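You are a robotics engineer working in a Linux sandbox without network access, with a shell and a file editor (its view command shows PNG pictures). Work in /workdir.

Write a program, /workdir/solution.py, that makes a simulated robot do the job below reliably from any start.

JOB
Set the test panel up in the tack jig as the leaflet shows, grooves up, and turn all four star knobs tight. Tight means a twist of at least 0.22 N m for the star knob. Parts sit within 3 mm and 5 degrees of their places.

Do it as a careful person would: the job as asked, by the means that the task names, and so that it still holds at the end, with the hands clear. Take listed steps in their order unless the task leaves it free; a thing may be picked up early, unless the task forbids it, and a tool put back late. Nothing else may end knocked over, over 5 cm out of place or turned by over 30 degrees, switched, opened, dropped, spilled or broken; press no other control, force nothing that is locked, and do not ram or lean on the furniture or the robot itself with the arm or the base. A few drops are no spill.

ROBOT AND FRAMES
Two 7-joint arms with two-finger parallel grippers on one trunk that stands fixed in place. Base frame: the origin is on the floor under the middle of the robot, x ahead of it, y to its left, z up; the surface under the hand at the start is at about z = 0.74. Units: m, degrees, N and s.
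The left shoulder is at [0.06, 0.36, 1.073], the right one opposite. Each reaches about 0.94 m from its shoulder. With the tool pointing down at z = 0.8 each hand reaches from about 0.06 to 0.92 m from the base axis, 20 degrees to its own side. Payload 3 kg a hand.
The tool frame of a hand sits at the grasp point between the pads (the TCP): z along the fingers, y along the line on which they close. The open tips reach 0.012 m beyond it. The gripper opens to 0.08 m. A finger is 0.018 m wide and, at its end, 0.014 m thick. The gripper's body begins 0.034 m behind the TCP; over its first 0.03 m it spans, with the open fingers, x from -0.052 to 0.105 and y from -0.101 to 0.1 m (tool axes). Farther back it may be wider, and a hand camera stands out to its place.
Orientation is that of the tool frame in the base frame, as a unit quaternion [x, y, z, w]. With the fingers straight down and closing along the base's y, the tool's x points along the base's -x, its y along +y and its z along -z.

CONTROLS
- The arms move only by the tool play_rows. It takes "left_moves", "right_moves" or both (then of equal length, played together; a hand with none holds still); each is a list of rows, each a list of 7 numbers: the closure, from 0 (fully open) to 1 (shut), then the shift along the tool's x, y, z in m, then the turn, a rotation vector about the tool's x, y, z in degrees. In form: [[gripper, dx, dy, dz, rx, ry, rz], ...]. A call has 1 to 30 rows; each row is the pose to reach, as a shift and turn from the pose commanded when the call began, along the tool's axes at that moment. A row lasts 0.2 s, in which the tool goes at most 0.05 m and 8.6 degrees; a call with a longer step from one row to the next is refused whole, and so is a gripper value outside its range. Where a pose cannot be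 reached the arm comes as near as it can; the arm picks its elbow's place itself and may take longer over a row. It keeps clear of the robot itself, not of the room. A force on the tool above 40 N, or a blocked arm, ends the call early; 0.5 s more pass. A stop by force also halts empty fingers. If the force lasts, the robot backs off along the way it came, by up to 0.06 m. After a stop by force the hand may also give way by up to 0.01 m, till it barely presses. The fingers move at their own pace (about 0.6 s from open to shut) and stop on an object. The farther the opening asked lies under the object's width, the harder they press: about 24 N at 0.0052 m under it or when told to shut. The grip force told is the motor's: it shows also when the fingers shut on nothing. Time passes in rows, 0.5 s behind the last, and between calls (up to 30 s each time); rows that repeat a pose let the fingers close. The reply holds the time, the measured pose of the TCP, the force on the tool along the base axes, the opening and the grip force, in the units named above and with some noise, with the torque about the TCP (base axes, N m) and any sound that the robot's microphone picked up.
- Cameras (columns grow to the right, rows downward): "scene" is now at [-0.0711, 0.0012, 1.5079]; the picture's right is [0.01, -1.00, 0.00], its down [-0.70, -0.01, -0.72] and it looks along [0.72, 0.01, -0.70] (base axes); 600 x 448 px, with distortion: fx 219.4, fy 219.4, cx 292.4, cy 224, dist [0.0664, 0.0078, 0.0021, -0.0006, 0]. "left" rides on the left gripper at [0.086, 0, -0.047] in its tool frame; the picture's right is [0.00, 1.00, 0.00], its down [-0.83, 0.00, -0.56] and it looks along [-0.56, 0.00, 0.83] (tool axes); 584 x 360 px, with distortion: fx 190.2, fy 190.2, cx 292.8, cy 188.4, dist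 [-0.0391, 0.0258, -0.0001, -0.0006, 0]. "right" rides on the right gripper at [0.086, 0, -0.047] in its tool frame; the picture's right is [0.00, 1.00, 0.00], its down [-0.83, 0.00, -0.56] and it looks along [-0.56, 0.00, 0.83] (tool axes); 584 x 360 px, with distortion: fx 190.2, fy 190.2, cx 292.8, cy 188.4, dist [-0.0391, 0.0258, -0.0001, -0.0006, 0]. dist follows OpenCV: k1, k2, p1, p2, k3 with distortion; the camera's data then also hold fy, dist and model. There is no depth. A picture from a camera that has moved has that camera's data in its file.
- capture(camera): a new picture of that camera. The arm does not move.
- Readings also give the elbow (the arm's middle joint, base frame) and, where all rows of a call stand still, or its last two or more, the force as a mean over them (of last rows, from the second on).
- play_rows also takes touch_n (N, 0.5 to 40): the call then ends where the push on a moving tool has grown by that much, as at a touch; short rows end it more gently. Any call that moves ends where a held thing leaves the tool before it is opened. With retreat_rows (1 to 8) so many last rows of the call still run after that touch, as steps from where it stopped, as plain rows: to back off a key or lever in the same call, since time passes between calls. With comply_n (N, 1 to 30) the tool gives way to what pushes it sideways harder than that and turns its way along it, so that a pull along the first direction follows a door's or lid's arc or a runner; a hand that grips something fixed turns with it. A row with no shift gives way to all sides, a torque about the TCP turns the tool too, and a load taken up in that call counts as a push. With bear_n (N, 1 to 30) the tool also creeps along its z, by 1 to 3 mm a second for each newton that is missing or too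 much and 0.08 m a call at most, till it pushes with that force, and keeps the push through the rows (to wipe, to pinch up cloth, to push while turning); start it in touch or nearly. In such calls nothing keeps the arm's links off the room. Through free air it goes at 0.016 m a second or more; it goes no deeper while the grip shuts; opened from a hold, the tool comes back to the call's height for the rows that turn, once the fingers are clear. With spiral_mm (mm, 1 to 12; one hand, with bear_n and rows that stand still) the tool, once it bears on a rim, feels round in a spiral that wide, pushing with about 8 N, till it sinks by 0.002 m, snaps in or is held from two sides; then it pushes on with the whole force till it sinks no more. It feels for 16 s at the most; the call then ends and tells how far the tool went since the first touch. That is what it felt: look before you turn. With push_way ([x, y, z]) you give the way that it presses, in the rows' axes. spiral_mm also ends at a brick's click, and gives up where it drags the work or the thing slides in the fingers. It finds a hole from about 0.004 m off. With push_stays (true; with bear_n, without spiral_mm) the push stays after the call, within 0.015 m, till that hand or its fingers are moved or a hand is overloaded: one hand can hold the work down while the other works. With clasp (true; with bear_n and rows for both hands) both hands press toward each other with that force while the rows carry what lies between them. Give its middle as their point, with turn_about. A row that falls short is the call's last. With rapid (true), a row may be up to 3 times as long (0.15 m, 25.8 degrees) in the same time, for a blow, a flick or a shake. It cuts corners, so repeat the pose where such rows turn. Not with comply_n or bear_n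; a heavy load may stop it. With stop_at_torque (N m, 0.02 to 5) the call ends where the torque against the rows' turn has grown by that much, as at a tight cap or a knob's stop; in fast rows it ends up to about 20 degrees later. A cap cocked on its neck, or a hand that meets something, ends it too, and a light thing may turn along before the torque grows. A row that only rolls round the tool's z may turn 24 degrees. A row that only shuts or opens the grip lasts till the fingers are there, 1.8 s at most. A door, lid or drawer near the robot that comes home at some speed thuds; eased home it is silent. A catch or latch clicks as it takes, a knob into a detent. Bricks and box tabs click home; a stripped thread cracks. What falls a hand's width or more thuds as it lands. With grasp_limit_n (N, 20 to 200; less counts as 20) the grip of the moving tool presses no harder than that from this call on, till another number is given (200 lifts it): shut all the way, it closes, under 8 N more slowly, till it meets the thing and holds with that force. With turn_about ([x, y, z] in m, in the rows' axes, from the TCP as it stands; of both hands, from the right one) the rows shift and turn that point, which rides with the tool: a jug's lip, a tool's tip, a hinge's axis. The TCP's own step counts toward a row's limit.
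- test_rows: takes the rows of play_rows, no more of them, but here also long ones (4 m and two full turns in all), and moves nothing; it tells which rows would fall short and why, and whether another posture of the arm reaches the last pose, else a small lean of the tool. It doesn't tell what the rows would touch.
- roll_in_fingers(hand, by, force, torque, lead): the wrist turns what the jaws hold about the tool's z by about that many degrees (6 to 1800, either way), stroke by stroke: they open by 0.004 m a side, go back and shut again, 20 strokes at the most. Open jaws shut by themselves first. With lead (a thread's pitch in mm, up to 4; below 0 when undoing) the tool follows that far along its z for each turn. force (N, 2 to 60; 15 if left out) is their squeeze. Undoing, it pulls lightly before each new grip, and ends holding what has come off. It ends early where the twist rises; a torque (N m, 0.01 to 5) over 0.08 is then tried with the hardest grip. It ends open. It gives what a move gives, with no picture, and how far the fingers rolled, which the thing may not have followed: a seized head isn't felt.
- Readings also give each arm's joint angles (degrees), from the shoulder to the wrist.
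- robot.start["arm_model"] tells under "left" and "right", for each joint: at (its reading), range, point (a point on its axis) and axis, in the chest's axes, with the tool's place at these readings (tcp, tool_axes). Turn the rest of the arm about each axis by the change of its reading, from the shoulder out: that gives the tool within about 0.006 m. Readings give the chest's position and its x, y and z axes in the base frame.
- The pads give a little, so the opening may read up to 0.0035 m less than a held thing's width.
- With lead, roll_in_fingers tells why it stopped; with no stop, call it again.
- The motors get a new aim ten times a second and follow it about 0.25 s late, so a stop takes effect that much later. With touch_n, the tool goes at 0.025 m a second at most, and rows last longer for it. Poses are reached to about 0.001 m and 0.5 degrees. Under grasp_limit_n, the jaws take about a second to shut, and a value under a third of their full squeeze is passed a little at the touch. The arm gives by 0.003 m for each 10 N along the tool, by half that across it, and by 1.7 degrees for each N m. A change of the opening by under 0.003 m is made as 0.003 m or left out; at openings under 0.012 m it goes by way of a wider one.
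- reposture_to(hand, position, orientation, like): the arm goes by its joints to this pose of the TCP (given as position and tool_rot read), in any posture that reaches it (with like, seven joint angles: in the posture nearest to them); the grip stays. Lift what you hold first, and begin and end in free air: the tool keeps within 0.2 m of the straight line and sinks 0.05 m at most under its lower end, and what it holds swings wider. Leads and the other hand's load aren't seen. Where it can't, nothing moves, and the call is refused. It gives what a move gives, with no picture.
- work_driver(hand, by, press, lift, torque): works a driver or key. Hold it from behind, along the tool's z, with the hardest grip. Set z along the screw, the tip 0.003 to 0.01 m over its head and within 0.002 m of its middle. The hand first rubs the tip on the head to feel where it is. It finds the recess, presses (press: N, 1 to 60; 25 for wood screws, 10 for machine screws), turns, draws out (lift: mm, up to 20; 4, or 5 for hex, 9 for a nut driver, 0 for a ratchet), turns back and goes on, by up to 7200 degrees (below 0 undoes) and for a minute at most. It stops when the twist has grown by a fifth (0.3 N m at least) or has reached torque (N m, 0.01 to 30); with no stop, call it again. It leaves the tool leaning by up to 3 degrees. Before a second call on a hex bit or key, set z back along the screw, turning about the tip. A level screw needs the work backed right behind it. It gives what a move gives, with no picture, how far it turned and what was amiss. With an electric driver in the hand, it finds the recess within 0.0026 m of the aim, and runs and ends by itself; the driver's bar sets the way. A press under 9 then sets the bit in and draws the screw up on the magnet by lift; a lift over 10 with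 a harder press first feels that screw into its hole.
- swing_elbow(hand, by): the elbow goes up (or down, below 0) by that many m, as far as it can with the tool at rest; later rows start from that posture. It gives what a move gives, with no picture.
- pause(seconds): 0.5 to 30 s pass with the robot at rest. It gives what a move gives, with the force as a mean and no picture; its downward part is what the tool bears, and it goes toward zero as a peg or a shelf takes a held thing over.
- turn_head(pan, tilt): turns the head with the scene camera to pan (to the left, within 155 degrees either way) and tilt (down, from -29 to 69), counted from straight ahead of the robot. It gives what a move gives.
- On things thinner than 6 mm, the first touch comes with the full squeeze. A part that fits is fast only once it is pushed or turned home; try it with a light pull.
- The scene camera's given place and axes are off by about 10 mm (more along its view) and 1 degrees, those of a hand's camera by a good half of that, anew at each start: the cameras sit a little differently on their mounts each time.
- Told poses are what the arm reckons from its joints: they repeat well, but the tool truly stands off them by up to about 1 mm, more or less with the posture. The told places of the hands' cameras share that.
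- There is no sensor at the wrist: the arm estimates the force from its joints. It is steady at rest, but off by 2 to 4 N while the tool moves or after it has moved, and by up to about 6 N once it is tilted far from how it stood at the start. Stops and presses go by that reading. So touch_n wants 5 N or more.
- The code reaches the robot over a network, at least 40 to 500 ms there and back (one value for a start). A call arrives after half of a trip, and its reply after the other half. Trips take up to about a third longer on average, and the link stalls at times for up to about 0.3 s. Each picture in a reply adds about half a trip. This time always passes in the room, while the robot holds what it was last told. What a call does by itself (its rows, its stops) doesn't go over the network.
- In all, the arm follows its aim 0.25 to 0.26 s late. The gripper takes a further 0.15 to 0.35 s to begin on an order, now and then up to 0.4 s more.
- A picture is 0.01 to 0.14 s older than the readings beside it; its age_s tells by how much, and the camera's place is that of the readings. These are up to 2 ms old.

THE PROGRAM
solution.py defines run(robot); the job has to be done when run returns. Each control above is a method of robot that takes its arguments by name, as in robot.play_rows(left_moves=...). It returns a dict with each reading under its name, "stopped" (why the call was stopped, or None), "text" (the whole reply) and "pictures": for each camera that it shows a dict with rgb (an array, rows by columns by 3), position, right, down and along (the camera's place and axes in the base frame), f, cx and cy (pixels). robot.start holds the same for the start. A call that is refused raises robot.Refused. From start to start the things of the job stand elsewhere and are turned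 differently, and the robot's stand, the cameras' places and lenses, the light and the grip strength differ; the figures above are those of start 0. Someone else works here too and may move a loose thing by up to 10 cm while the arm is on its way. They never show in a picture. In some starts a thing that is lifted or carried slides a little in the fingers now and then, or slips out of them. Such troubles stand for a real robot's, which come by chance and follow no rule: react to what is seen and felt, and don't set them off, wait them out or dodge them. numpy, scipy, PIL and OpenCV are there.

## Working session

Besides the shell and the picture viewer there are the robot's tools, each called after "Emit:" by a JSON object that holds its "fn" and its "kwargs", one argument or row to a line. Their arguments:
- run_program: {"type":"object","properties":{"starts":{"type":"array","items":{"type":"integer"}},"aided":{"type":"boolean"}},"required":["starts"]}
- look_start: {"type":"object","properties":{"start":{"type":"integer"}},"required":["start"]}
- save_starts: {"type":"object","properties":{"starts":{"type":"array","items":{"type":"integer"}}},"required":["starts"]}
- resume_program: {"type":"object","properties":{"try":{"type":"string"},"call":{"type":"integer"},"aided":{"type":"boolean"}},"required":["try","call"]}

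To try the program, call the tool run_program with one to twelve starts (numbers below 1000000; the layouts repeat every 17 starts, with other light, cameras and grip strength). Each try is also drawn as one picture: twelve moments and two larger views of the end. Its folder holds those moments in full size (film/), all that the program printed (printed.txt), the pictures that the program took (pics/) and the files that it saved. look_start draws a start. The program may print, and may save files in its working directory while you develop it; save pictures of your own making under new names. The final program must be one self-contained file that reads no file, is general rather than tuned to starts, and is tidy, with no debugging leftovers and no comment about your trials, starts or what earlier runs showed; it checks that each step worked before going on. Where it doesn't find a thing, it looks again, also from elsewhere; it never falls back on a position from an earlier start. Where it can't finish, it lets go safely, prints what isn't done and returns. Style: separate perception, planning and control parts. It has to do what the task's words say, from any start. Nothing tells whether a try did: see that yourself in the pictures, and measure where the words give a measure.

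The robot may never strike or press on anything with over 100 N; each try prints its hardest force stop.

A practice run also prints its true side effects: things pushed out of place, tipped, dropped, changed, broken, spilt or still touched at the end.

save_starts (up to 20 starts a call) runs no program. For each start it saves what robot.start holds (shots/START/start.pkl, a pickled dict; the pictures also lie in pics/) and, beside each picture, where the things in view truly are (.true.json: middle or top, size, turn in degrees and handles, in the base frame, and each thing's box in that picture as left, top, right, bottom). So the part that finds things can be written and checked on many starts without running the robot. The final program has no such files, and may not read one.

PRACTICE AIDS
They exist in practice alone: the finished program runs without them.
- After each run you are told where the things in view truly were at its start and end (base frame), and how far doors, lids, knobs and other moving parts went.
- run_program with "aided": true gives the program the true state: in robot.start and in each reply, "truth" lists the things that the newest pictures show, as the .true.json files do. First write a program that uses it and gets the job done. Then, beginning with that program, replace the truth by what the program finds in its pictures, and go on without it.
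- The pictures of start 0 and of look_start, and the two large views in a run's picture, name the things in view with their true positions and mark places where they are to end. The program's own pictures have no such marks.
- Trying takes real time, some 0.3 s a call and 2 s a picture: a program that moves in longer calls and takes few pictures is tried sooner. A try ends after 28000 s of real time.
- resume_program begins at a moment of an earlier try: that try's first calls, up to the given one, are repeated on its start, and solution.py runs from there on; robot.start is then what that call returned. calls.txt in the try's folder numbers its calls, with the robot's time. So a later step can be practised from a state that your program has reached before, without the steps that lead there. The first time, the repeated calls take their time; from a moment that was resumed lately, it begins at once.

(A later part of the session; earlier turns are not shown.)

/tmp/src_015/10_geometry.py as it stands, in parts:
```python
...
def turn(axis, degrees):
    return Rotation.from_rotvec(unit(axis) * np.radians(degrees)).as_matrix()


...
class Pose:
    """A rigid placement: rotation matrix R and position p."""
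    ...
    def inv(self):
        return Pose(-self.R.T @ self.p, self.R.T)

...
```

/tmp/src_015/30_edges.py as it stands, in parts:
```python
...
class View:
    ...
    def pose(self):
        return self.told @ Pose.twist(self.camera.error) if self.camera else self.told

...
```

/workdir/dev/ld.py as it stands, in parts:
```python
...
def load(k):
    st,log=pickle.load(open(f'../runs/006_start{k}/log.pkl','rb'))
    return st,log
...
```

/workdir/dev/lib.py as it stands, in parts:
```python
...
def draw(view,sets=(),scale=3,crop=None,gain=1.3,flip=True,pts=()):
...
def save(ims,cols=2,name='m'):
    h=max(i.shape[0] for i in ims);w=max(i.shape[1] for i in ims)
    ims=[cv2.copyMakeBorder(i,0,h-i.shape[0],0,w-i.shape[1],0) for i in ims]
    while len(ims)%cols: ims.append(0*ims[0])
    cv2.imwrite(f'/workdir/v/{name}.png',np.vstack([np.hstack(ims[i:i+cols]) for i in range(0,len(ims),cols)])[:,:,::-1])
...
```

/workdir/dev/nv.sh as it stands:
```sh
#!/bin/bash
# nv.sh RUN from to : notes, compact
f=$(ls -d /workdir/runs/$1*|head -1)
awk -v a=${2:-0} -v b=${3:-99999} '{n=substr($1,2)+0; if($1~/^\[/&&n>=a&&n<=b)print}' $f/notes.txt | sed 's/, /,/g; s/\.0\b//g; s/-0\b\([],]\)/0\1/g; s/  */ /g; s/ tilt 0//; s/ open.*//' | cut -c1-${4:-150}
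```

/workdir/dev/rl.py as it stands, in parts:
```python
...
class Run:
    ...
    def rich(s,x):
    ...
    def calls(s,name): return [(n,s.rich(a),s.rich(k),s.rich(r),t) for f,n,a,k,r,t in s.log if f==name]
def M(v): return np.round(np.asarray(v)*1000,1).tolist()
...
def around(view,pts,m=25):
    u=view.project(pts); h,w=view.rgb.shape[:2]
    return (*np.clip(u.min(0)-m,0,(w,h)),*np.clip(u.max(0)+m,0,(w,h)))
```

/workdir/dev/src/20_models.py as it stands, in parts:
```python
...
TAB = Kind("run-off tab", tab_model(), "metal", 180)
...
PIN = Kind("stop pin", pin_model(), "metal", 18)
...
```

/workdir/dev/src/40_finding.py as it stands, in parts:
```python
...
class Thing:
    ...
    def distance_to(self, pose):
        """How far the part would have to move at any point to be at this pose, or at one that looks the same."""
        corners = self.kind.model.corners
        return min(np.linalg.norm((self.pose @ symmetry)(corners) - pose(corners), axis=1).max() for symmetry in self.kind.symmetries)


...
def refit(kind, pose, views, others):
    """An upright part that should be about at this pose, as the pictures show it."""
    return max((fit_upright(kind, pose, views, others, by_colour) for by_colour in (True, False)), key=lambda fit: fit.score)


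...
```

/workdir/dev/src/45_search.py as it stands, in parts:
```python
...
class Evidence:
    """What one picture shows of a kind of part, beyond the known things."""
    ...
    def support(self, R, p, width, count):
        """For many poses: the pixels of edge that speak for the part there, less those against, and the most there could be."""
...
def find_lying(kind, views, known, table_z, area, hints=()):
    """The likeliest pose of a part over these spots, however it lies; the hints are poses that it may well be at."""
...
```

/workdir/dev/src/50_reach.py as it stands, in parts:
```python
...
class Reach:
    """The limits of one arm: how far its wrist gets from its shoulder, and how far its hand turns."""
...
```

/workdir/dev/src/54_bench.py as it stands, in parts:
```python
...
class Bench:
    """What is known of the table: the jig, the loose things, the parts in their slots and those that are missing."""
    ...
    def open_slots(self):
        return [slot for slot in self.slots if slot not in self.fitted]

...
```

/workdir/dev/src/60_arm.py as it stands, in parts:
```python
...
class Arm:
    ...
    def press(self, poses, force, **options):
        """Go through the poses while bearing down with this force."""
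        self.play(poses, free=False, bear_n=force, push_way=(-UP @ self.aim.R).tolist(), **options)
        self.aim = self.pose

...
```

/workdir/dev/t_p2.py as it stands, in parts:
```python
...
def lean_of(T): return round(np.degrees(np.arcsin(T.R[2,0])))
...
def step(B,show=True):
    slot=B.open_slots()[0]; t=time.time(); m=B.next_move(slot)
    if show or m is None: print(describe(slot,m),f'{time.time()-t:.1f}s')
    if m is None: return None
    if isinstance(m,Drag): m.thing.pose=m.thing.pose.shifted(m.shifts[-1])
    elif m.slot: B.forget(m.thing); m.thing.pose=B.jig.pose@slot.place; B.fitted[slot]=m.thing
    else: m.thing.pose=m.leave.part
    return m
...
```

```bash
cd /workdir/dev; ./nv.sh 017_start18 75 115 130 | grep -v "review\|slide\|lower\|held"| head -12; ./nv.sh 017_start18 235 9999 140 | grep -v review | head -20; echo; ./nv.sh 017_start19 0 9999 120 | grep -v "review\|slide\| held\|sight\|grip\|lower\|sits" | tail -n +12 | head -80; grep -h sits /workdir/runs/017*/notes.txt | sed 's/.*sits the //; s/\[.*//' | awk '{printf "%s%s:%s ", $(NF-2),($(NF-1)>1?"*":""),$NF}'
```

```text
[80] search backing bar [765.9,499.9,746.7] at [765.9,499.9,746.7] 180 0.49 true [-0.9,1.1,0.3] yaw -90
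[80] MOVE backing bar left 1.4 [765.9,499.9,746.7] tilt 180>180 lean 0>0 w 18 to [766.2,499.7,754.2] t=218
[87] grip 0 0.34 0.34
[91] set down -0
[101] search backing bar [766.7,499.7,746.7] at [765.6,500.1,746.8] 0 0.36 true [-0.6,0.9,0.2] yaw 0.4
[101] FIT the far backing bar left 0.4 [0,1.1,16.5] lean 16 t=277
[104] sight 0.66 [-0.2,0,0] [0,0,0.1] true [-0.7,0.9,0.2] yaw 0.3
[108] grip 0 0.45 0.45
[235] sits the near sill plank 1 0.84 [0.6,0.1,0] [0,0,0] true [-0.5,0,0] yaw 0
[235] NO MOVE the far sill plank t=590
[243] search sill plank [907.8,374.4,758.2] at [907.5,374.9,758.3] 0 0.53 true [-0.5,0.1,0.7] yaw -0.2
[243] NO MOVE the far sill plank t=616
[251] search sill plank [907.5,374.9,758.3] at [907.6,374.9,758.3] 0 0.52 true [-0.6,0.1,0.7] yaw -0.2
[251] NO MOVE the far sill plank t=651
[259] search sill plank [907.6,374.9,758.3] at [907.5,375,758.3] 0 0.51 true [-0.5,0,0.7] yaw -0.2

[116] FIT the far right run-off tab right 0.1 [0.6,0,35.4] lean 10 t=320
[132] FIT the near right run-off tab right 0.1 [0.6,0,35.4] lean 10 t=364
[147] FIT the middle plank left 0.1 [0,0.8,15.9] lean 10 t=402
[148] SHORT [3,-2.3,-1] 0
[163] FIT the near sill plank left 0 [14,0.6,37.4] lean 10 t=446
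[179] DRAG sill plank [932.6,275.3,740.2] [-119.9,30.3,0] lean 40 t=485
[186] dragged 0.68 [-2.6,-0.4,0] [0,0,0.4]
[186] FIT the far sill plank left 1.4 [14,1.4,38.5] lean 22 t=505
[204] MOVE stop pin right 0 [765.3,-187,769.7]>0 lean 8>8 w 22 to [585.5,49.8,740.2] t=554
[205] SHORT [1.6,1.7,-1.9] 0
[216] set down 0.1
[218] FIT the far left stop pin left 7.4 [-1.8,0,54.8] lean 14 t=598
[234] FIT the near left stop pin right 1.5 [0.5,0,48.1] lean 8 t=644
[252] FIT the far right stop pin right 9 [-1.1,0,57.6] lean 24 t=695
[268] FIT the near right stop pin right 1.5 [0.5,0,48.1] lean 8 t=736
[284] MOVE clamp bar right 1.3 [833,-240.8,746.2]>0 lean 16>16 w 22 to [585.4,169.8,740.2] t=778
[297] set down 0.1
[299] FIT the far clamp bar left 0.8 [0,1.9,16.8] lean 28 t=826
[312] firm [-0.7,-0.2,10.1] [-0.8 0.2 -3.8]
[313] spiral [-2.1,-0.4,0.2] [ 1.4 -0.5 -3. ] : it sank and bears again,or is
[316] DRAG clamp bar [881.4,-283.2,740.2] [-35.1,31,0] lean 24 t=874
[325] dragged 0.78 [-3.8,0,0] [0,0,0.2]
[325] FIT the near clamp bar right 1.1 [0,1.7,16.5] lean 22 t=902
[338] firm [0.1,-0.2,-0.2] [ 1.7 -0.3 4.6]
[341] FIT the far left star knob left 0.2 [0,0,25] lean 0 t=946
[354] roll 1060 [-0.6,1,-4.2]
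[356] roll 1800 [-0.2,0.1,-5.4]
[359] pull -0.1 [-0.5 -1.3 -0.7] 0.0339
[363] FIT the near left star knob right 0.5 [-0.5,0,26.1] lean -8 t=1126
[376] roll 1030 [-1.2,-1.4,0.4]
[378] roll 1800 [-0.9,-1.2,-5.6]
[381] pull 0.3 [-1. 1.7 2. ] 0.0338
[385] FIT the far right star knob right 0.8 [-0.5,0,26.1] lean -8 t=1307
[397] roll 980 [0.5,1.9,-4]
[399] roll 1800 [-1.6,0,-6.8]
[402] pull -0 [-0.1 1.3 1.1] 0.0338
[406] FIT the near right star knob right 0 [0,0,25] lean 0 t=1484
[418] roll 1050 [-0.2,-0.5,-2.9]
[420] roll 1800 [0.1,-0.2,-5.8]
[423] pull 0.2 [2.4 0.1 1.9] 0.0337
[430] tighten the far left star knob left 0.69 true [-2.2,1,1] yaw 29.9
[442] twist 0.16 0.0339
[444] roll 400 the twist at the wrist rose to the torqu [0,0.7,-1.2]
[449] tighten the far left star knob left 0.62 true [-0.1,-0.2,0] yaw 29.7
[459] twist 0.5 0.0341
[464] tighten the near left star knob left 0.57 true [120.9,1.1,0] yaw 3.5
[476] twist 0.26 0.0341
[478] roll 395 the twist at the wrist rose to the torqu [-0.5,-0.5,-0.9]
[483] tighten the near left star knob left 0.63 true [121.6,0.2,0] yaw 18.7
[487] twist 0.48 0.0339
[491] SHORT [-3.5,-2.7,2.3] 0
[494] tighten the far right star knob right 0.59 true [-2.5,200.2,-0.4] yaw 8.7
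[506] twist 0.07 0.0339
[508] roll 346 the twist at the wrist rose to the torqu [-1.2,0,1.3]
[513] tighten the far right star knob right 0.66 true [-1.4,200.3,-0.4] yaw 6.9
[517] twist 1.11 0.0339
[521] SHORT [0.6,-3.8,0.2] 1
[523] tighten the near right star knob right 0.7 true [121.5,198.9,-0.4] yaw 7.6
[535] twist 0 0.0339
[537] roll 220 it turns too hard,or the strokes slip, [-0.3,-0.4,-0.9]
[539] roll 262 the twist at the wrist rose to the torqu [0.6,-0.4,-1.3]
[544] tighten the near right star knob right 0.6 true [121.9,200.1,-0.4] yaw 1
[551] twist 0.61 0.0339
[555] SHORT [2.7,-1.3,1.6] 0
[558] tighten the near left star knob left 0.67 true [121.3,0.4,0] yaw 20.1
[561] twist 0.77 0.0339
[566] tighten the far left star knob left 0.65 true [-1.2,0.4,0] yaw 29.1
[570] twist 1.12 0.0339
[574] SHORT [-6.7,-6.4,0.6] 1
bar:0.87 bar:0.88 tab:0.79 bar*:0.87 bar*:0.92 tab:0.67 tab:0.75 tab:0.79 tab*:0.7 tab*:0.77 plank:0.62 plank:0.81 tab*:0.76 tab*:0.66 plank:0.63 pin:0.54 pin:0.75 pin:0.59 pin:0.77 tab*:0.64 tab*:0.5 pin*:0.53 pin*:0.49 tab*:0.63 tab*:0.63 tab*:0.67 tab*:0.64 tab*:0.64 tab*:0.62 tab*:0.64 tab*:0.67 tab*:0.66 tab*:0.65 tab*:0.66 tab*:0.66 tab*:0.64 tab*:0.64 bar:0.91 bar:0.92 tab:0.59 tab:0.62 tab:0.84 tab:0.89 plank:0.64 plank:0.84 bar:0.88 bar:0.89 tab:0.69 tab:0.68 tab:0.73 tab:0.7 plank:0.65 plank:0.83 plank:0.65 pin:0.53 pin:0.77 pin:0.55 pin:0.76 bar:0.92 bar:0.93 knob:0.72 knob:0.71 knob:0.73 knob:0.77 tab*:0.77 tab*:0.87 tab*:0.76 tab*:0.83 plank*:0.8 pin*:0.63 pin*:0.53 bar*:0.83 bar*:0.84 knob*:0.68 knob*:0.61 knob*:0.6 tab*:0.69 tab*:0.77 tab*:0.7 tab*:0.75 plank*:0.81 pin*:0.51 pin*:0.6 bar*:0.87 bar*:0.89 knob*:0.67 knob*:0.64 knob*:0.73 
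```

```bash
cd /workdir/dev; cat > t_f1.py <<'EOF'
from rl import *
r=Run('017_start18')
ims=[]
for n,a,k,res,t in r.calls('identify')[1:3]:
    kind,views,known,tz,area,hints=a
    for v in views[:4]:
        c=around(v,res.pose(kind.model.corners),8)
        im=draw(v,scale=2,crop=c,gain=1.0)
        s=min(1,380/im.shape[1],300/im.shape[0]); ims.append(cv2.resize(im,None,fx=s,fy=s,interpolation=cv2.INTER_AREA))
save(ims[:4],4)
r=Run('017_start17')
EOF
python t_f1.py
cat > t_f2.py <<'EOF'
from rl import *
for name in ('017_start17','017_start18','017_start19'):
    r=Run(name); out=[]
    for n,a,k,res,t in r.calls('offset_in_grip')[:26]:
        th,v,known,tz=a
        s=refit(th.kind,th.pose,[v],[x.body for x in known])
        out.append(f"{th.kind.name[:3]} {s.score:.2f} {th.distance_to(Pose(s.pose.p,th.pose.R) if th.kind is PIN else s.pose)*1000:.1f}")
    print('; '.join(out))
EOF
python t_f2.py
```

```text
bac 0.63 1.1; bac 0.57 0.9; run 0.60 0.9; run 0.48 2.5; run 0.67 2.0; run 0.50 1.2; run 0.64 0.8; mid 0.57 0.7; sil 0.56 0.7; sil 0.59 0.6; sil 0.57 0.4; sto 0.54 1.2; sto 0.54 1.0; sto 0.60 0.6; sto 0.74 1.3; cla 0.00 0.0; cla 0.00 0.0; cla 0.92 0.6; cla 0.87 2.3; cla 0.86 1.5; cla 0.87 1.2; cla 0.90 1.3; cla 0.89 1.7; cla 0.93 1.2; cla 0.81 1.3; cla 0.87 1.5
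bac 0.16 0.4; bac 0.57 0.5; bac 0.62 0.9; bac 0.81 0.4; bac 0.69 0.4; run 0.32 2.1; run 0.53 1.1; run 0.66 0.9; run 0.52 0.7; mid 0.62 0.7; sil 0.58 0.3
bac 0.67 0.8; bac 0.72 0.9; bac 0.67 1.0; run 0.54 0.7; run 0.55 0.2; run 0.62 1.5; run 0.60 1.1; mid 0.53 0.8; sil 0.67 0.7; sil 0.63 0.8; sto 0.54 1.1; sto 0.60 1.2; sto 0.70 1.1; sto 0.50 0.5; sto 0.65 1.5; cla 0.00 0.0; cla 0.95 0.5; cla 0.00 0.0; sta 0.33 1.5; sta 0.53 2.6; sta 0.56 1.6; sta 0.52 3.2
```

View /workdir/v/m.png

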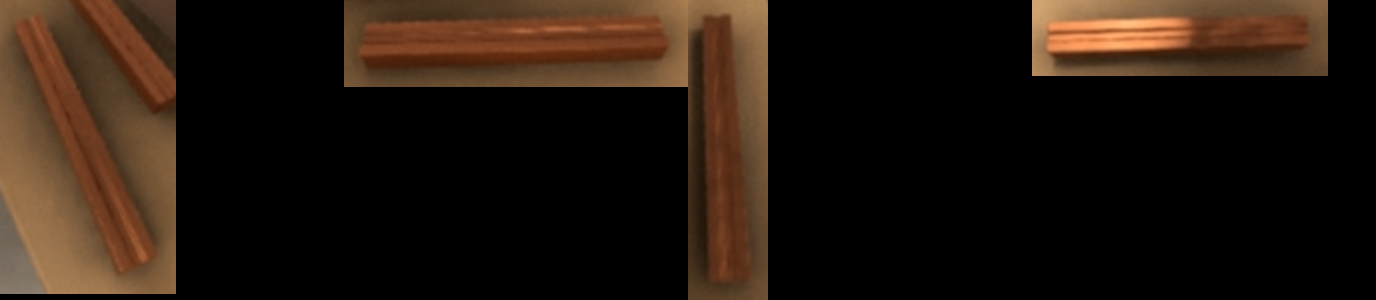

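```bash
cd /workdir/dev; cat > t_f3.py <<'EOF'
from rl import *
import sys
ims=[]
for name in sorted(glob.glob('/workdir/runs/015*')):
    r=Run(os.path.basename(name)+'/..'*0) if 0 else Run.__new__(Run); r.dir=name; r.log,r.raw=pickle.load(open(name+'/log.pkl','rb')); r.cams={}; r.v={}
    for n,a,k,res,tr in r.calls('drop'):
        kind,last,views,known,tz=a
        if kind is not TAB or not tr: continue
        t=min(tr,key=lambda t:np.linalg.norm(t['centre']-last.p)); c=np.array(t['centre'])
        area=c[:2]+np.stack(np.meshgrid(*[np.arange(-.04,.04,.004)]*2),-1).reshape(-1,2)
        f=find_lying(kind,views,known,tz,area)
        ev=[Evidence(v,kind,known,tz) for v in views]; mid=Pose(kind.middle)
        P=[f.pose,f.pose@mid@Pose(R=turn((0,1,0),180))@mid.inv()]
        m,most=np.sum([e.support(np.array([p.R for p in P]),np.array([p.p for p in P]),1.0,160) for e in ev],axis=0)
        print(name[-7:],n,'true',t['tilt'],t['yaw'],t['foot_top_z'],'found',round(f.pose.tilt),np.round(f.pose.R[:,2],1),M(f.centre-c),np.round(m),'d',round(np.linalg.norm(c[:2]-last.p[:2]),2))
        if len(ims)<12 and (t['tilt']>30 or len(ims)<4):
            for v in views[:4]:
                ims.append(cv2.resize(draw(v,scale=4,crop=around(v,f.pose(kind.model.corners),6),gain=1.0),(200,200)))
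save(ims,4)
EOF
python t_f3.py
cat > t_p4.py <<'EOF'
from t_p2 import *
def snapbench(name,call=None):
    S=pickle.load(open(f'/workdir/runs/{name}/snaps.pkl','rb')); d=dict(S[call or min(S)]); r=Run.__new__(Run); st=d.pop('start'); d=r.rich(d)
    B=Bench({s:Reach(st,s) for s in('left','right')},d['jig'],d['outline']); B.loose=d['loose']; B.missing=d['missing']
    for i,t in d['fitted']: B.fitted[B.slots[i]]=t
    return B
if __name__=='__main__':
  for name in sys.argv[1:]:
    B=snapbench(name); out=[]
    while B.open_slots() and (m:=step(B,False)):
        if isinstance(m,Drag): out.append(f'drag {m.thing.kind.name[:4]} {np.round(m.shifts[-1][:2]*1000)} {lean_of(m.press.tool)}')
        elif not m.slot: out.append(f'move {m.thing.kind.name[:4]}')
    print(name,len(B.missing),'; '.join(out))
EOF
python t_p4.py 016_start{17..26}
```

```text
_start0 99 true 0 -78.0 [0.76, 0.797] found 0 [-0.  0.  1.] [0.5, -0.6, 0.1] [487. 395.] d 0.05
_start4 54 true 0 -88.0 [0.76, 0.797] found 0 [-0. -0.  1.] [0.8, -0.0, 0.7] [517. 388.] d 0.04
_start4 96 true 90 117.0 [0.765, 0.795] found 90 [1.  0.1 0. ] [0.8, -1.2, 0.2] [347. 270.] d 0.02
_start7 66 true 0 -103.0 [0.76, 0.797] found 0 [-0.  0.  1.] [0.2, -0.1, -0.4] [229. 186.] d 0.12
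Still running in the background as job /tmp/bash_jobs.1000/d9bd84393739 (pid 5141).
```

View /workdir/v/m.png

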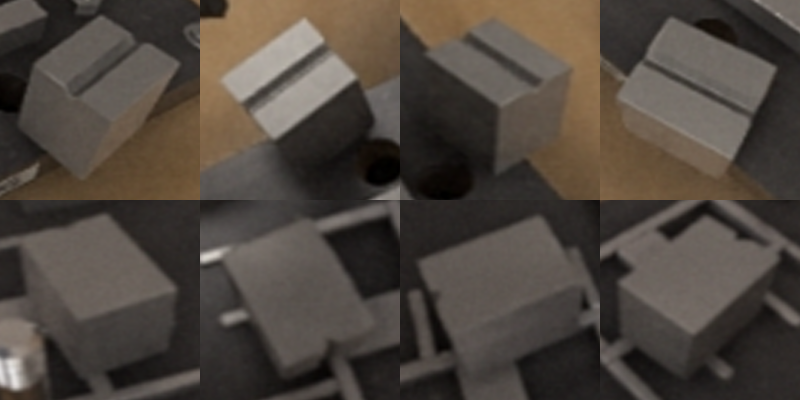

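```bash
cat /tmp/bash_jobs.1000/d9bd84393739/stdout | tail -50; ls /tmp/bash_jobs.1000/d9bd84393739/; ps aux | grep python | head
```

```text
_start0 99 true 0 -78.0 [0.76, 0.797] found 0 [-0.  0.  1.] [0.5, -0.6, 0.1] [487. 395.] d 0.05
_start4 54 true 0 -88.0 [0.76, 0.797] found 0 [-0. -0.  1.] [0.8, -0.0, 0.7] [517. 388.] d 0.04
_start4 96 true 90 117.0 [0.765, 0.795] found 90 [1.  0.1 0. ] [0.8, -1.2, 0.2] [347. 270.] d 0.02
_start7 66 true 0 -103.0 [0.76, 0.797] found 0 [-0.  0.  1.] [0.2, -0.1, -0.4] [229. 186.] d 0.12
pid
stderr
stdout
waiter
agent     5176  0.0  0.0   4320  2628 ?        S    20:30   0:00 grep python
```

```bash
cd /workdir/dev; ls; wc -l src/*.py; nproc
```

```text
base.py
build.py
cal.pkl
cal0.py
fitjig.py
geo.py
hdr.py
jig0.pkl
ld.py
lib.py
mont.py
nv.sh
old
rl.py
src
t_cal.py
t_col.py
t_d0.py
t_d1.py
t_d2.py
t_dbg.py
t_f1.py
t_f2.py
t_f3.py
t_find.py
t_h0.py
t_h1.py
t_h2.py
t_h3.py
t_ins.py
t_m.py
t_mask.py
t_p2.py
t_p3.py
t_p4.py
t_plan.py
t_roll.py
tv.sh
x_collect.py
x_dev.py
x_exp.py
   254 src/10_geometry.py
   145 src/20_models.py
   203 src/30_edges.py
   266 src/40_finding.py
   276 src/45_search.py
    90 src/50_reach.py
   227 src/52_plan.py
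   277 src/54_bench.py
   177 src/60_arm.py
   156 src/65_scout.py
   341 src/70_work.py
  2412 total
2
```

```bash
kill -- -$(cat /tmp/bash_jobs.1000/d9bd84393739/pid); cd /workdir/dev; cat hdr.py src/10_geometry.py src/20_models.py
```

```text
import itertools
from collections import Counter
from contextlib import contextmanager, suppress
from dataclasses import dataclass
from functools import cached_property, lru_cache

import cv2
import numpy as np
from scipy.ndimage import minimum_filter1d
from scipy.spatial import ConvexHull
from scipy.spatial.transform import Rotation
# ======================================================================
# Geometry: poses, cameras and solid models
# ======================================================================

UP = np.array([0.0, 0.0, 1.0])


def unit(v):
    v = np.asarray(v, float)
    return v / np.maximum(np.linalg.norm(v, axis=-1, keepdims=True), 1e-12)


def spread_on_sphere(count):
    z, angle = np.linspace(-1, 1, 2 * count + 1)[1::2], np.arange(count) * np.pi * (3 - 5 ** 0.5)
    return np.column_stack([np.sqrt(1 - z * z) * np.cos(angle), np.sqrt(1 - z * z) * np.sin(angle), z])


BEARINGS = spread_on_sphere(300)


def turn(axis, degrees):
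    return Rotation.from_rotvec(unit(axis) * np.radians(degrees)).as_matrix()


def wrap(degrees, period=360.0):
    return (degrees + period / 2) % period - period / 2


class Pose:
    """A rigid placement: rotation matrix R and position p."""

    def __init__(self, p=(0, 0, 0), R=None):
        self.p = np.array(p, float)
        self.R = np.eye(3) if R is None else np.array(R, float)

    @staticmethod
    def flat(x, y, z, yaw=0.0):
        return Pose((x, y, z), turn(UP, yaw))

    @staticmethod
    def twist(v):
        return Pose(v[:3], Rotation.from_rotvec(v[3:]).as_matrix())

    def __matmul__(self, other):
        return Pose(self.p + self.R @ other.p, self.R @ other.R)

    def __call__(self, points):
        return np.asarray(points, float) @ self.R.T + self.p

    def inv(self):
        return Pose(-self.R.T @ self.p, self.R.T)

    def shifted(self, by):
        return Pose(self.p + by, self.R)

    def raised(self, by):
        return Pose(self.p + UP * by, self.R)

    def turned(self, axis, degrees, about=None):
        about = self.p if about is None else np.asarray(about, float)
        R = turn(axis, degrees)
        return Pose(about + R @ (self.p - about), R @ self.R)

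    def angle_to(self, other):
        return float(np.degrees(Rotation.from_matrix(self.R.T @ other.R).magnitude()))

    def toward(self, other, share):
        rotvec = Rotation.from_matrix(self.R.T @ other.R).as_rotvec() * share
        return Pose(self.p + (other.p - self.p) * share, self.R @ Rotation.from_rotvec(rotvec).as_matrix())

    @property
    def yaw(self):
        return float(np.degrees(np.arctan2(self.R[1, 0] - self.R[0, 1], self.R[0, 0] + self.R[1, 1])))

    @property
    def tilt(self):
        return float(np.degrees(np.arccos(np.clip(self.R[2, 2], -1, 1))))


class Lens:
    """Pinhole projection with OpenCV's distortion, in the camera's own axes."""

    def __init__(self, picture):
        self.f = np.array([picture["f"], picture.get("fy", picture["f"])], float)
        self.c = np.array([picture["cx"], picture["cy"]], float)
        self.dist = np.array(picture.get("dist", np.zeros(5)), float)

    def project(self, q):
        depth = np.maximum(q[..., 2], 1e-3)
        x, y = np.clip(q[..., 0] / depth, -3, 3), np.clip(q[..., 1] / depth, -3, 3)
        k1, k2, p1, p2, k3 = self.dist
        r2 = x * x + y * y
        radial = 1 + r2 * (k1 + r2 * (k2 + r2 * k3))
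        u = x * radial + 2 * p1 * x * y + p2 * (r2 + 2 * x * x)
        v = y * radial + p1 * (r2 + 2 * y * y) + 2 * p2 * x * y
        return np.stack([u, v], -1) * self.f + self.c

    def rays(self, pixels):
        K = np.array([[self.f[0], 0, self.c[0]], [0, self.f[1], self.c[1]], [0, 0, 1]])
        stop = (cv2.TERM_CRITERIA_COUNT | cv2.TERM_CRITERIA_EPS, 30, 1e-6)
        xy = cv2.undistortPointsIter(np.asarray(pixels, float).reshape(-1, 1, 2), K, self.dist, None, None, stop)
        return np.column_stack([xy.reshape(-1, 2), np.ones(len(xy))])


class Convex:
    """A convex solid: its corners, face planes (n.x + d <= 0 inside) and edges."""

    def __init__(self, corners, tag=""):
        self.corners = np.array(corners, float)
        self.tag = tag
        hull = ConvexHull(self.corners)
        planes, face_of = [], []
        for plane in hull.equations:
            same = [i for i, known in enumerate(planes) if known[:3] @ plane[:3] > 1 - 1e-8]
            if not same:
                planes.append(plane)
            face_of.append(same[0] if same else len(planes) - 1)
        self.planes = np.array(planes)
        self.edges = []
        for a, (simplex, neighbours) in enumerate(zip(hull.simplices, hull.neighbors)):
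            for k, b in enumerate(neighbours):
                if a < b and face_of[a] != face_of[b]:
                    self.edges.append((*np.delete(simplex, k), face_of[a], face_of[b]))
        self.centre = (self.corners.min(0) + self.corners.max(0)) / 2
        self.extent = np.ptp(self.corners, axis=0) / 2
        self.radius = np.linalg.norm(self.corners - self.centre, axis=1).max()

    def distance(self, points):
        """Signed distance to the nearest face plane: below zero inside."""
        return (points @ self.planes[:, :3].T + self.planes[:, 3]).max(-1)

    def entry(self, eye, ways, grow=0.0):
        """Where the rays eye + t * way enter the solid; inf for those that miss it."""
        start = self.planes[:, :3] @ eye + self.planes[:, 3] - grow
        slope = ways @ self.planes[:, :3].T
        slope[np.abs(slope) < 1e-12] = 1e-12
        t = -start / slope
        first = np.where(slope < 0, t, -np.inf).max(1)
        last = np.where(slope > 0, t, np.inf).min(1)
        return np.where((first < last) & (last > 0), first, np.inf)


def box(x, y, z, tag=""):
    return Convex([(a, b, c) for a in x for b in y for c in z], tag)


def extrusion(profile, half_length, tag=""):
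    """A convex x-z profile drawn out along y."""
    return Convex([(x, y, z) for x, z in profile for y in (-half_length, half_length)], tag)


def lathe(rings, at=(0, 0), sides=20, tag=""):
    """A convex body of revolution about a vertical axis, from (radius, z) rings."""
    angles = np.arange(sides) * 2 * np.pi / sides
    return Convex([(at[0] + r * np.cos(a), at[1] + r * np.sin(a), z) for r, z in rings for a in angles], tag)


class Model:
    """A union of convex solids, with points sampled on the edges that a camera can see."""

    def __init__(self, solids, holes=(), spacing=0.003):
        self.solids, self.spacing = solids, spacing
        self.corners = np.vstack([s.corners for s in solids])
        self.radius = np.linalg.norm(self.corners, axis=1).max()
        rows = []
        for index, solid in enumerate(solids):
            for i, j, fa, fb in solid.edges:
                a, b = solid.corners[i], solid.corners[j]
                na, nb = solid.planes[fa, :3], solid.planes[fb, :3]
                if na[2] < nb[2]:
                    na, nb = nb, na
                count = max(1, int(np.linalg.norm(b - a) / spacing))
                for t in (np.arange(count) + 0.5) / count:
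                    rows.append((*(a + (b - a) * t), *unit(b - a), *na, *nb, index))
        rows = np.array(rows)
        rows = rows[~self._at_joint(rows)]
        for x, y, z, radius, facing in holes:
            for a in np.arange(16) * np.pi / 8:
                out = np.array([np.cos(a), np.sin(a), 0])
                rows = np.vstack([rows, (*((x, y, z) + radius * out), *np.cross(UP, out), *(UP * facing), *-out, -1)])
        self.points, self.tangents = rows[:, 0:3], rows[:, 3:6]
        self.upper, self.lower = rows[:, 6:9], rows[:, 9:12]
        self.tags = np.array([solids[int(i)].tag if i >= 0 else "hole" for i in rows[:, 12]])
        self.sharp = (self.upper * self.lower).sum(1) < np.cos(np.radians(32))

    def _at_joint(self, rows):
        """Edge points where one solid merely meets another."""
        points, na, nb = rows[:, 0:3], rows[:, 6:9], rows[:, 9:12]
        joint = np.zeros(len(rows), bool)
        for index, solid in enumerate(self.solids):
            for out, along in ((na, nb), (nb, na)):
                inward = unit(along - out * (along * out).sum(1, keepdims=True))
                joint |= (solid.distance(points + 1e-4 * (out - inward)) < 0) & (rows[:, 12] != index)
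        return joint

    @cached_property
    def skin(self):
        """Points and outward normals spread over the outer faces."""
        rows = []
        for solid in self.solids:
            for plane in solid.planes:
                normal = plane[:3]
                a = unit(np.cross(normal, UP if abs(normal[2]) < 0.9 else (0, 1, 0)))
                axes = np.array([a, np.cross(normal, a)])
                flat = solid.corners[np.abs(solid.corners @ normal + plane[3]) < 1e-7] @ axes.T
                low, size = flat.min(0), np.ptp(flat, axis=0)
                steps = [low[k] + size[k] * (np.arange(n) + 0.5) / n for k, n in enumerate(np.ceil(size / 0.004))]
                points = np.stack(np.meshgrid(*steps), -1).reshape(-1, 2) @ axes - normal * plane[3]
                points = points[(solid.distance(points) < 1e-7) & (self.distance(points + 1e-4 * normal) > 0)]
                rows.append(np.hstack([points, np.tile(normal, (len(points), 1))]))
        rows = np.vstack(rows)
        return rows[:, :3], rows[:, 3:]

    @cached_property
    def cloud(self):
        return np.vstack([self.skin[0], self.corners, self.points[self.sharp]])

    def distance(self, points):
        return np.min([s.distance(points) for s in self.solids], axis=0)

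    def ranges(self, pose, eye, ways, grow=0.0):
        """How far these rays from the eye go till they meet the model; inf for those that miss it."""
        eye, ways = pose.inv()(eye), ways @ pose.R
        reach = np.full(len(ways), np.inf)
        in_line = np.flatnonzero(eye @ eye - (ways @ eye) ** 2 < (self.radius + 2 * abs(grow)) ** 2)
        ways = ways[in_line]
        for solid in self.solids if len(in_line) else ():
            offset = solid.centre - eye
            near = offset @ offset - (ways @ offset) ** 2 < (solid.radius + 2 * abs(grow)) ** 2
            if near.any():
                reach[in_line[near]] = np.minimum(reach[in_line[near]], solid.entry(eye, ways[near], grow))
        return reach

    def hides(self, pose, eye, points, grow=0.0):
        """Which of the points lie behind this model, seen from the eye."""
        return self.ranges(pose, eye, unit(points - eye), grow) < np.linalg.norm(points - eye, axis=1) - 0.0006

    @cached_property
    def aspects(self):
        """For each of the BEARINGS: an even sample of the edge points seen from there, and the length that each stands for."""
        samples, lengths = [], []
        for bearing in BEARINGS:
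            upper, lower = self.upper @ bearing, self.lower @ bearing
            index = np.flatnonzero((upper * lower < 0) | (self.sharp & (np.maximum(upper, lower) > 0)))
            index = index[~self.hides(Pose(), bearing * 10, self.points[index])]
            samples.append(np.random.default_rng(0).permutation(np.resize(np.random.default_rng(1).permutation(index), 160)))
            lengths.append(len(index) * self.spacing)
        return np.array(samples), np.array(lengths)

    @cached_property
    def skin_aspects(self):
        """For each of the BEARINGS: which points of the skin are seen from there."""
        points, normals = self.skin
        return np.array([(normals @ bearing > 0.2) & ~self.hides(Pose(), bearing * 10, points) for bearing in BEARINGS])
# ======================================================================
# What the things are like
# ======================================================================
# The jig's frame lies in the middle of the plate's top, x across the planks and y along them.
# A part's frame lies in the middle of its foot, with the axes it has in the jig.

MM = 0.001
SIGNS = (-1, 1)
PLATE_THICKNESS = 0.020
STUD_X, STUD_Y, STUD_TOP = 0.0615, 0.100, 0.075
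HOLE_X, HOLE_Y = 0.0845, 0.050
RACK_FLOOR = 0.004


def mm(*values):
    return np.array(values, float) * MM


def jig_model():
    solids = [box(mm(-110, 110), mm(-140, 140), (-PLATE_THICKNESS, 0), "plate")]
    holes = []
    for a in SIGNS:
        solids.append(box(a * mm(58, 70), mm(-75, 75), mm(0, 15), "rail"))
        solids.append(box(mm(-40.5, 40.5), a * mm(111.5, 116.5), mm(0, 5), "frame"))
        solids.append(box(mm(-40.5, 40.5), a * mm(75.5, 80.5), mm(0, 5), "frame"))
        solids.append(box(mm(-8.5, 8.5), a * mm(80.5, 111.5), mm(0, 5), "frame"))
        for b in SIGNS:
            solids.append(box(b * mm(35.5, 40.5), a * mm(80.5, 111.5), mm(0, 5), "frame"))
            solids.append(box(b * mm(36.5, 40.5), a * mm(50, 75.5), mm(0, 5), "frame"))
            solids.append(box(b * mm(13.5, 17.5), a * mm(50, 75.5), mm(0, 5), "frame"))
            stud = [(0.004, 0), (0.004, STUD_TOP - MM), (0.003, STUD_TOP)]
            solids.append(lathe(stud, (b * STUD_X, a * STUD_Y), 12, "stud"))
            holes.append((b * HOLE_X, a * HOLE_Y, 0, 0.008, 1))
    return Model(solids, holes)


def backing_model():
    shoulders = [extrusion(mm((s * 9, 13), (s * 9, 15), (s * 3, 15), (s * 2, 13)), 0.075) for s in SIGNS]
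    return Model([box(mm(-9, 9), mm(-75, 75), mm(0, 13))] + shoulders)


def tab_model():
    halves = [extrusion(mm((0, 0), (s * 13, 0), (s * 13, 37), (s * 2.5, 37), (0, 34.5)), 0.015) for s in SIGNS]
    return Model(halves, spacing=0.002)


def middle_model():
    deck = mm((-22, 11), (22, 11), (22, 20), (20, 22), (-20, 22), (-22, 20))
    return Model([box(mm(-27, 27), mm(-80, 80), mm(0, 11)), extrusion(deck, 0.080)])


def sill_model():
    deck = mm((-25, 11), (25, 11), (25, 22), (-23, 22), (-25, 20))
    return Model([box(mm(-20, 25), mm(-80, 80), mm(0, 11)), extrusion(deck, 0.080),
                  box(mm(3, 25), mm(-80, 80), mm(22, 38))])


def pin_model():
    return Model([lathe(mm((6.5, 0), (7.5, 1), (7.5, 16))), lathe(mm((11, 16), (11, 48.8), (8.8, 51)))], spacing=0.002)


def clamp_model():
    holes = [(0, s * STUD_Y, z, 0.0047, facing) for s in SIGNS for z, facing in ((0.012, 1), (0, -1))]
    return Model([box(mm(-11, 11), mm(-115, 115), mm(0, 12))], holes)


def knob_model():
    lobe = mm((0, 0), (12.6, -7.25), (18.6, -3.0), (20, -1.2), (20, 1.2), (18.6, 3.0), (12.6, 7.25))
    corners = np.array([(x * k, y * k, z) for x, y in lobe for k, z in ((1, 0.012), (1, 0.0248), (0.94, 0.026))])
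    lobes = [Convex(corners @ turn(UP, angle).T) for angle in range(0, 360, 60)]
    return Model(lobes + [lathe(mm((9, 0), (9, 12)), tag="hub")], spacing=0.002)


def rack_model():
    return Model([box(mm(-20, 20), mm(-100, 100), mm(0, 20))])


@lru_cache(maxsize=None)
def gripper_model(opening, whole=True):
    """The hand in its tool frame, at this opening; whole, it includes its camera and the wrist."""
    half = opening / 2
    solids = [Convex([mm(s * x, t * 103, z) for s in SIGNS for t in SIGNS for x, z in ((20, -34), (30, -100))], "body"),
              box(mm(-53, -28), mm(-16, 16), mm(-80, -44), "body")]
    if whole:
        housing = ((74, -57), (94, -46), (108, -66), (88, -80))
        solids.append(Convex([mm(x, t * 15, z) for t in SIGNS for x, z in housing], "body"))
        solids.append(lathe(mm((48, -100), (80, -200)), sides=8, tag="body"))
    for s in SIGNS:
        solids.append(box(mm(-9, 9), (s * half, s * (half + 0.0145)), mm(-7, 12), "finger"))
        shank = ((5, -5), (14.5, -5), (27, -22), (27, -34), (8, -34))
        solids.append(Convex([(x, s * (half + y * MM), z * MM) for x in mm(-10.5, 10.5) for y, z in shank], "finger"))
    return Model(solids, spacing=0.004)


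@dataclass(eq=False)
class Kind:
    """A sort of part: its shape and colour, and the turn about its z that leaves it looking the same."""
    name: str
    model: Model
    colour: str
    period: float

    @cached_property
    def height(self):
        return self.model.corners[:, 2].max()

    @cached_property
    def half(self):
        return self.model.corners[:, :2].max(0)

    @cached_property
    def middle(self):
        return np.array([0, 0, self.height / 2])

    @cached_property
    def is_long(self):
        return self.model.corners[:, 1].max() > 0.05

    @cached_property
    def symmetries(self):
        return [Pose.flat(0, 0, 0, angle) for angle in np.arange(0, 360, self.period)]

    @cached_property
    def rests(self):
        """The poses in which the part lies still on a level top at z = 0, with its middle over the origin."""
        poses, centroid = [], self.model.skin[0].mean(0)
        for axis in {"run-off tab": "xy", "stop pin": "x", "star knob": "x"}.get(self.name, "y"):
            turns = Rotation.from_euler(axis, np.arange(360)[:, None], degrees=True).as_matrix()
            heights = -((self.model.corners - centroid) @ turns[:, 2].T).min(0)
            for angle in np.flatnonzero(heights == minimum_filter1d(heights, 25, mode="wrap")):
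                pose = Pose(UP * heights[angle] - turns[angle] @ centroid, turns[angle])
                if not any((pose @ s).R[2] @ other.R[2] > 0.99 for other in poses for s in self.symmetries):
                    poses.append(pose)
        return poses


JIG = Kind("jig", jig_model(), "dark", 180)
BACKING = Kind("backing bar", backing_model(), "copper", 180)
TAB = Kind("run-off tab", tab_model(), "metal", 180)
MIDDLE = Kind("middle plank", middle_model(), "metal", 180)
SILL = Kind("sill plank", sill_model(), "metal", 360)
PIN = Kind("stop pin", pin_model(), "metal", 18)
CLAMP = Kind("clamp bar", clamp_model(), "blue", 180)
KNOB = Kind("star knob", knob_model(), "black", 60)
RACK = Kind("pin rack", rack_model(), "yellow", 180)
```

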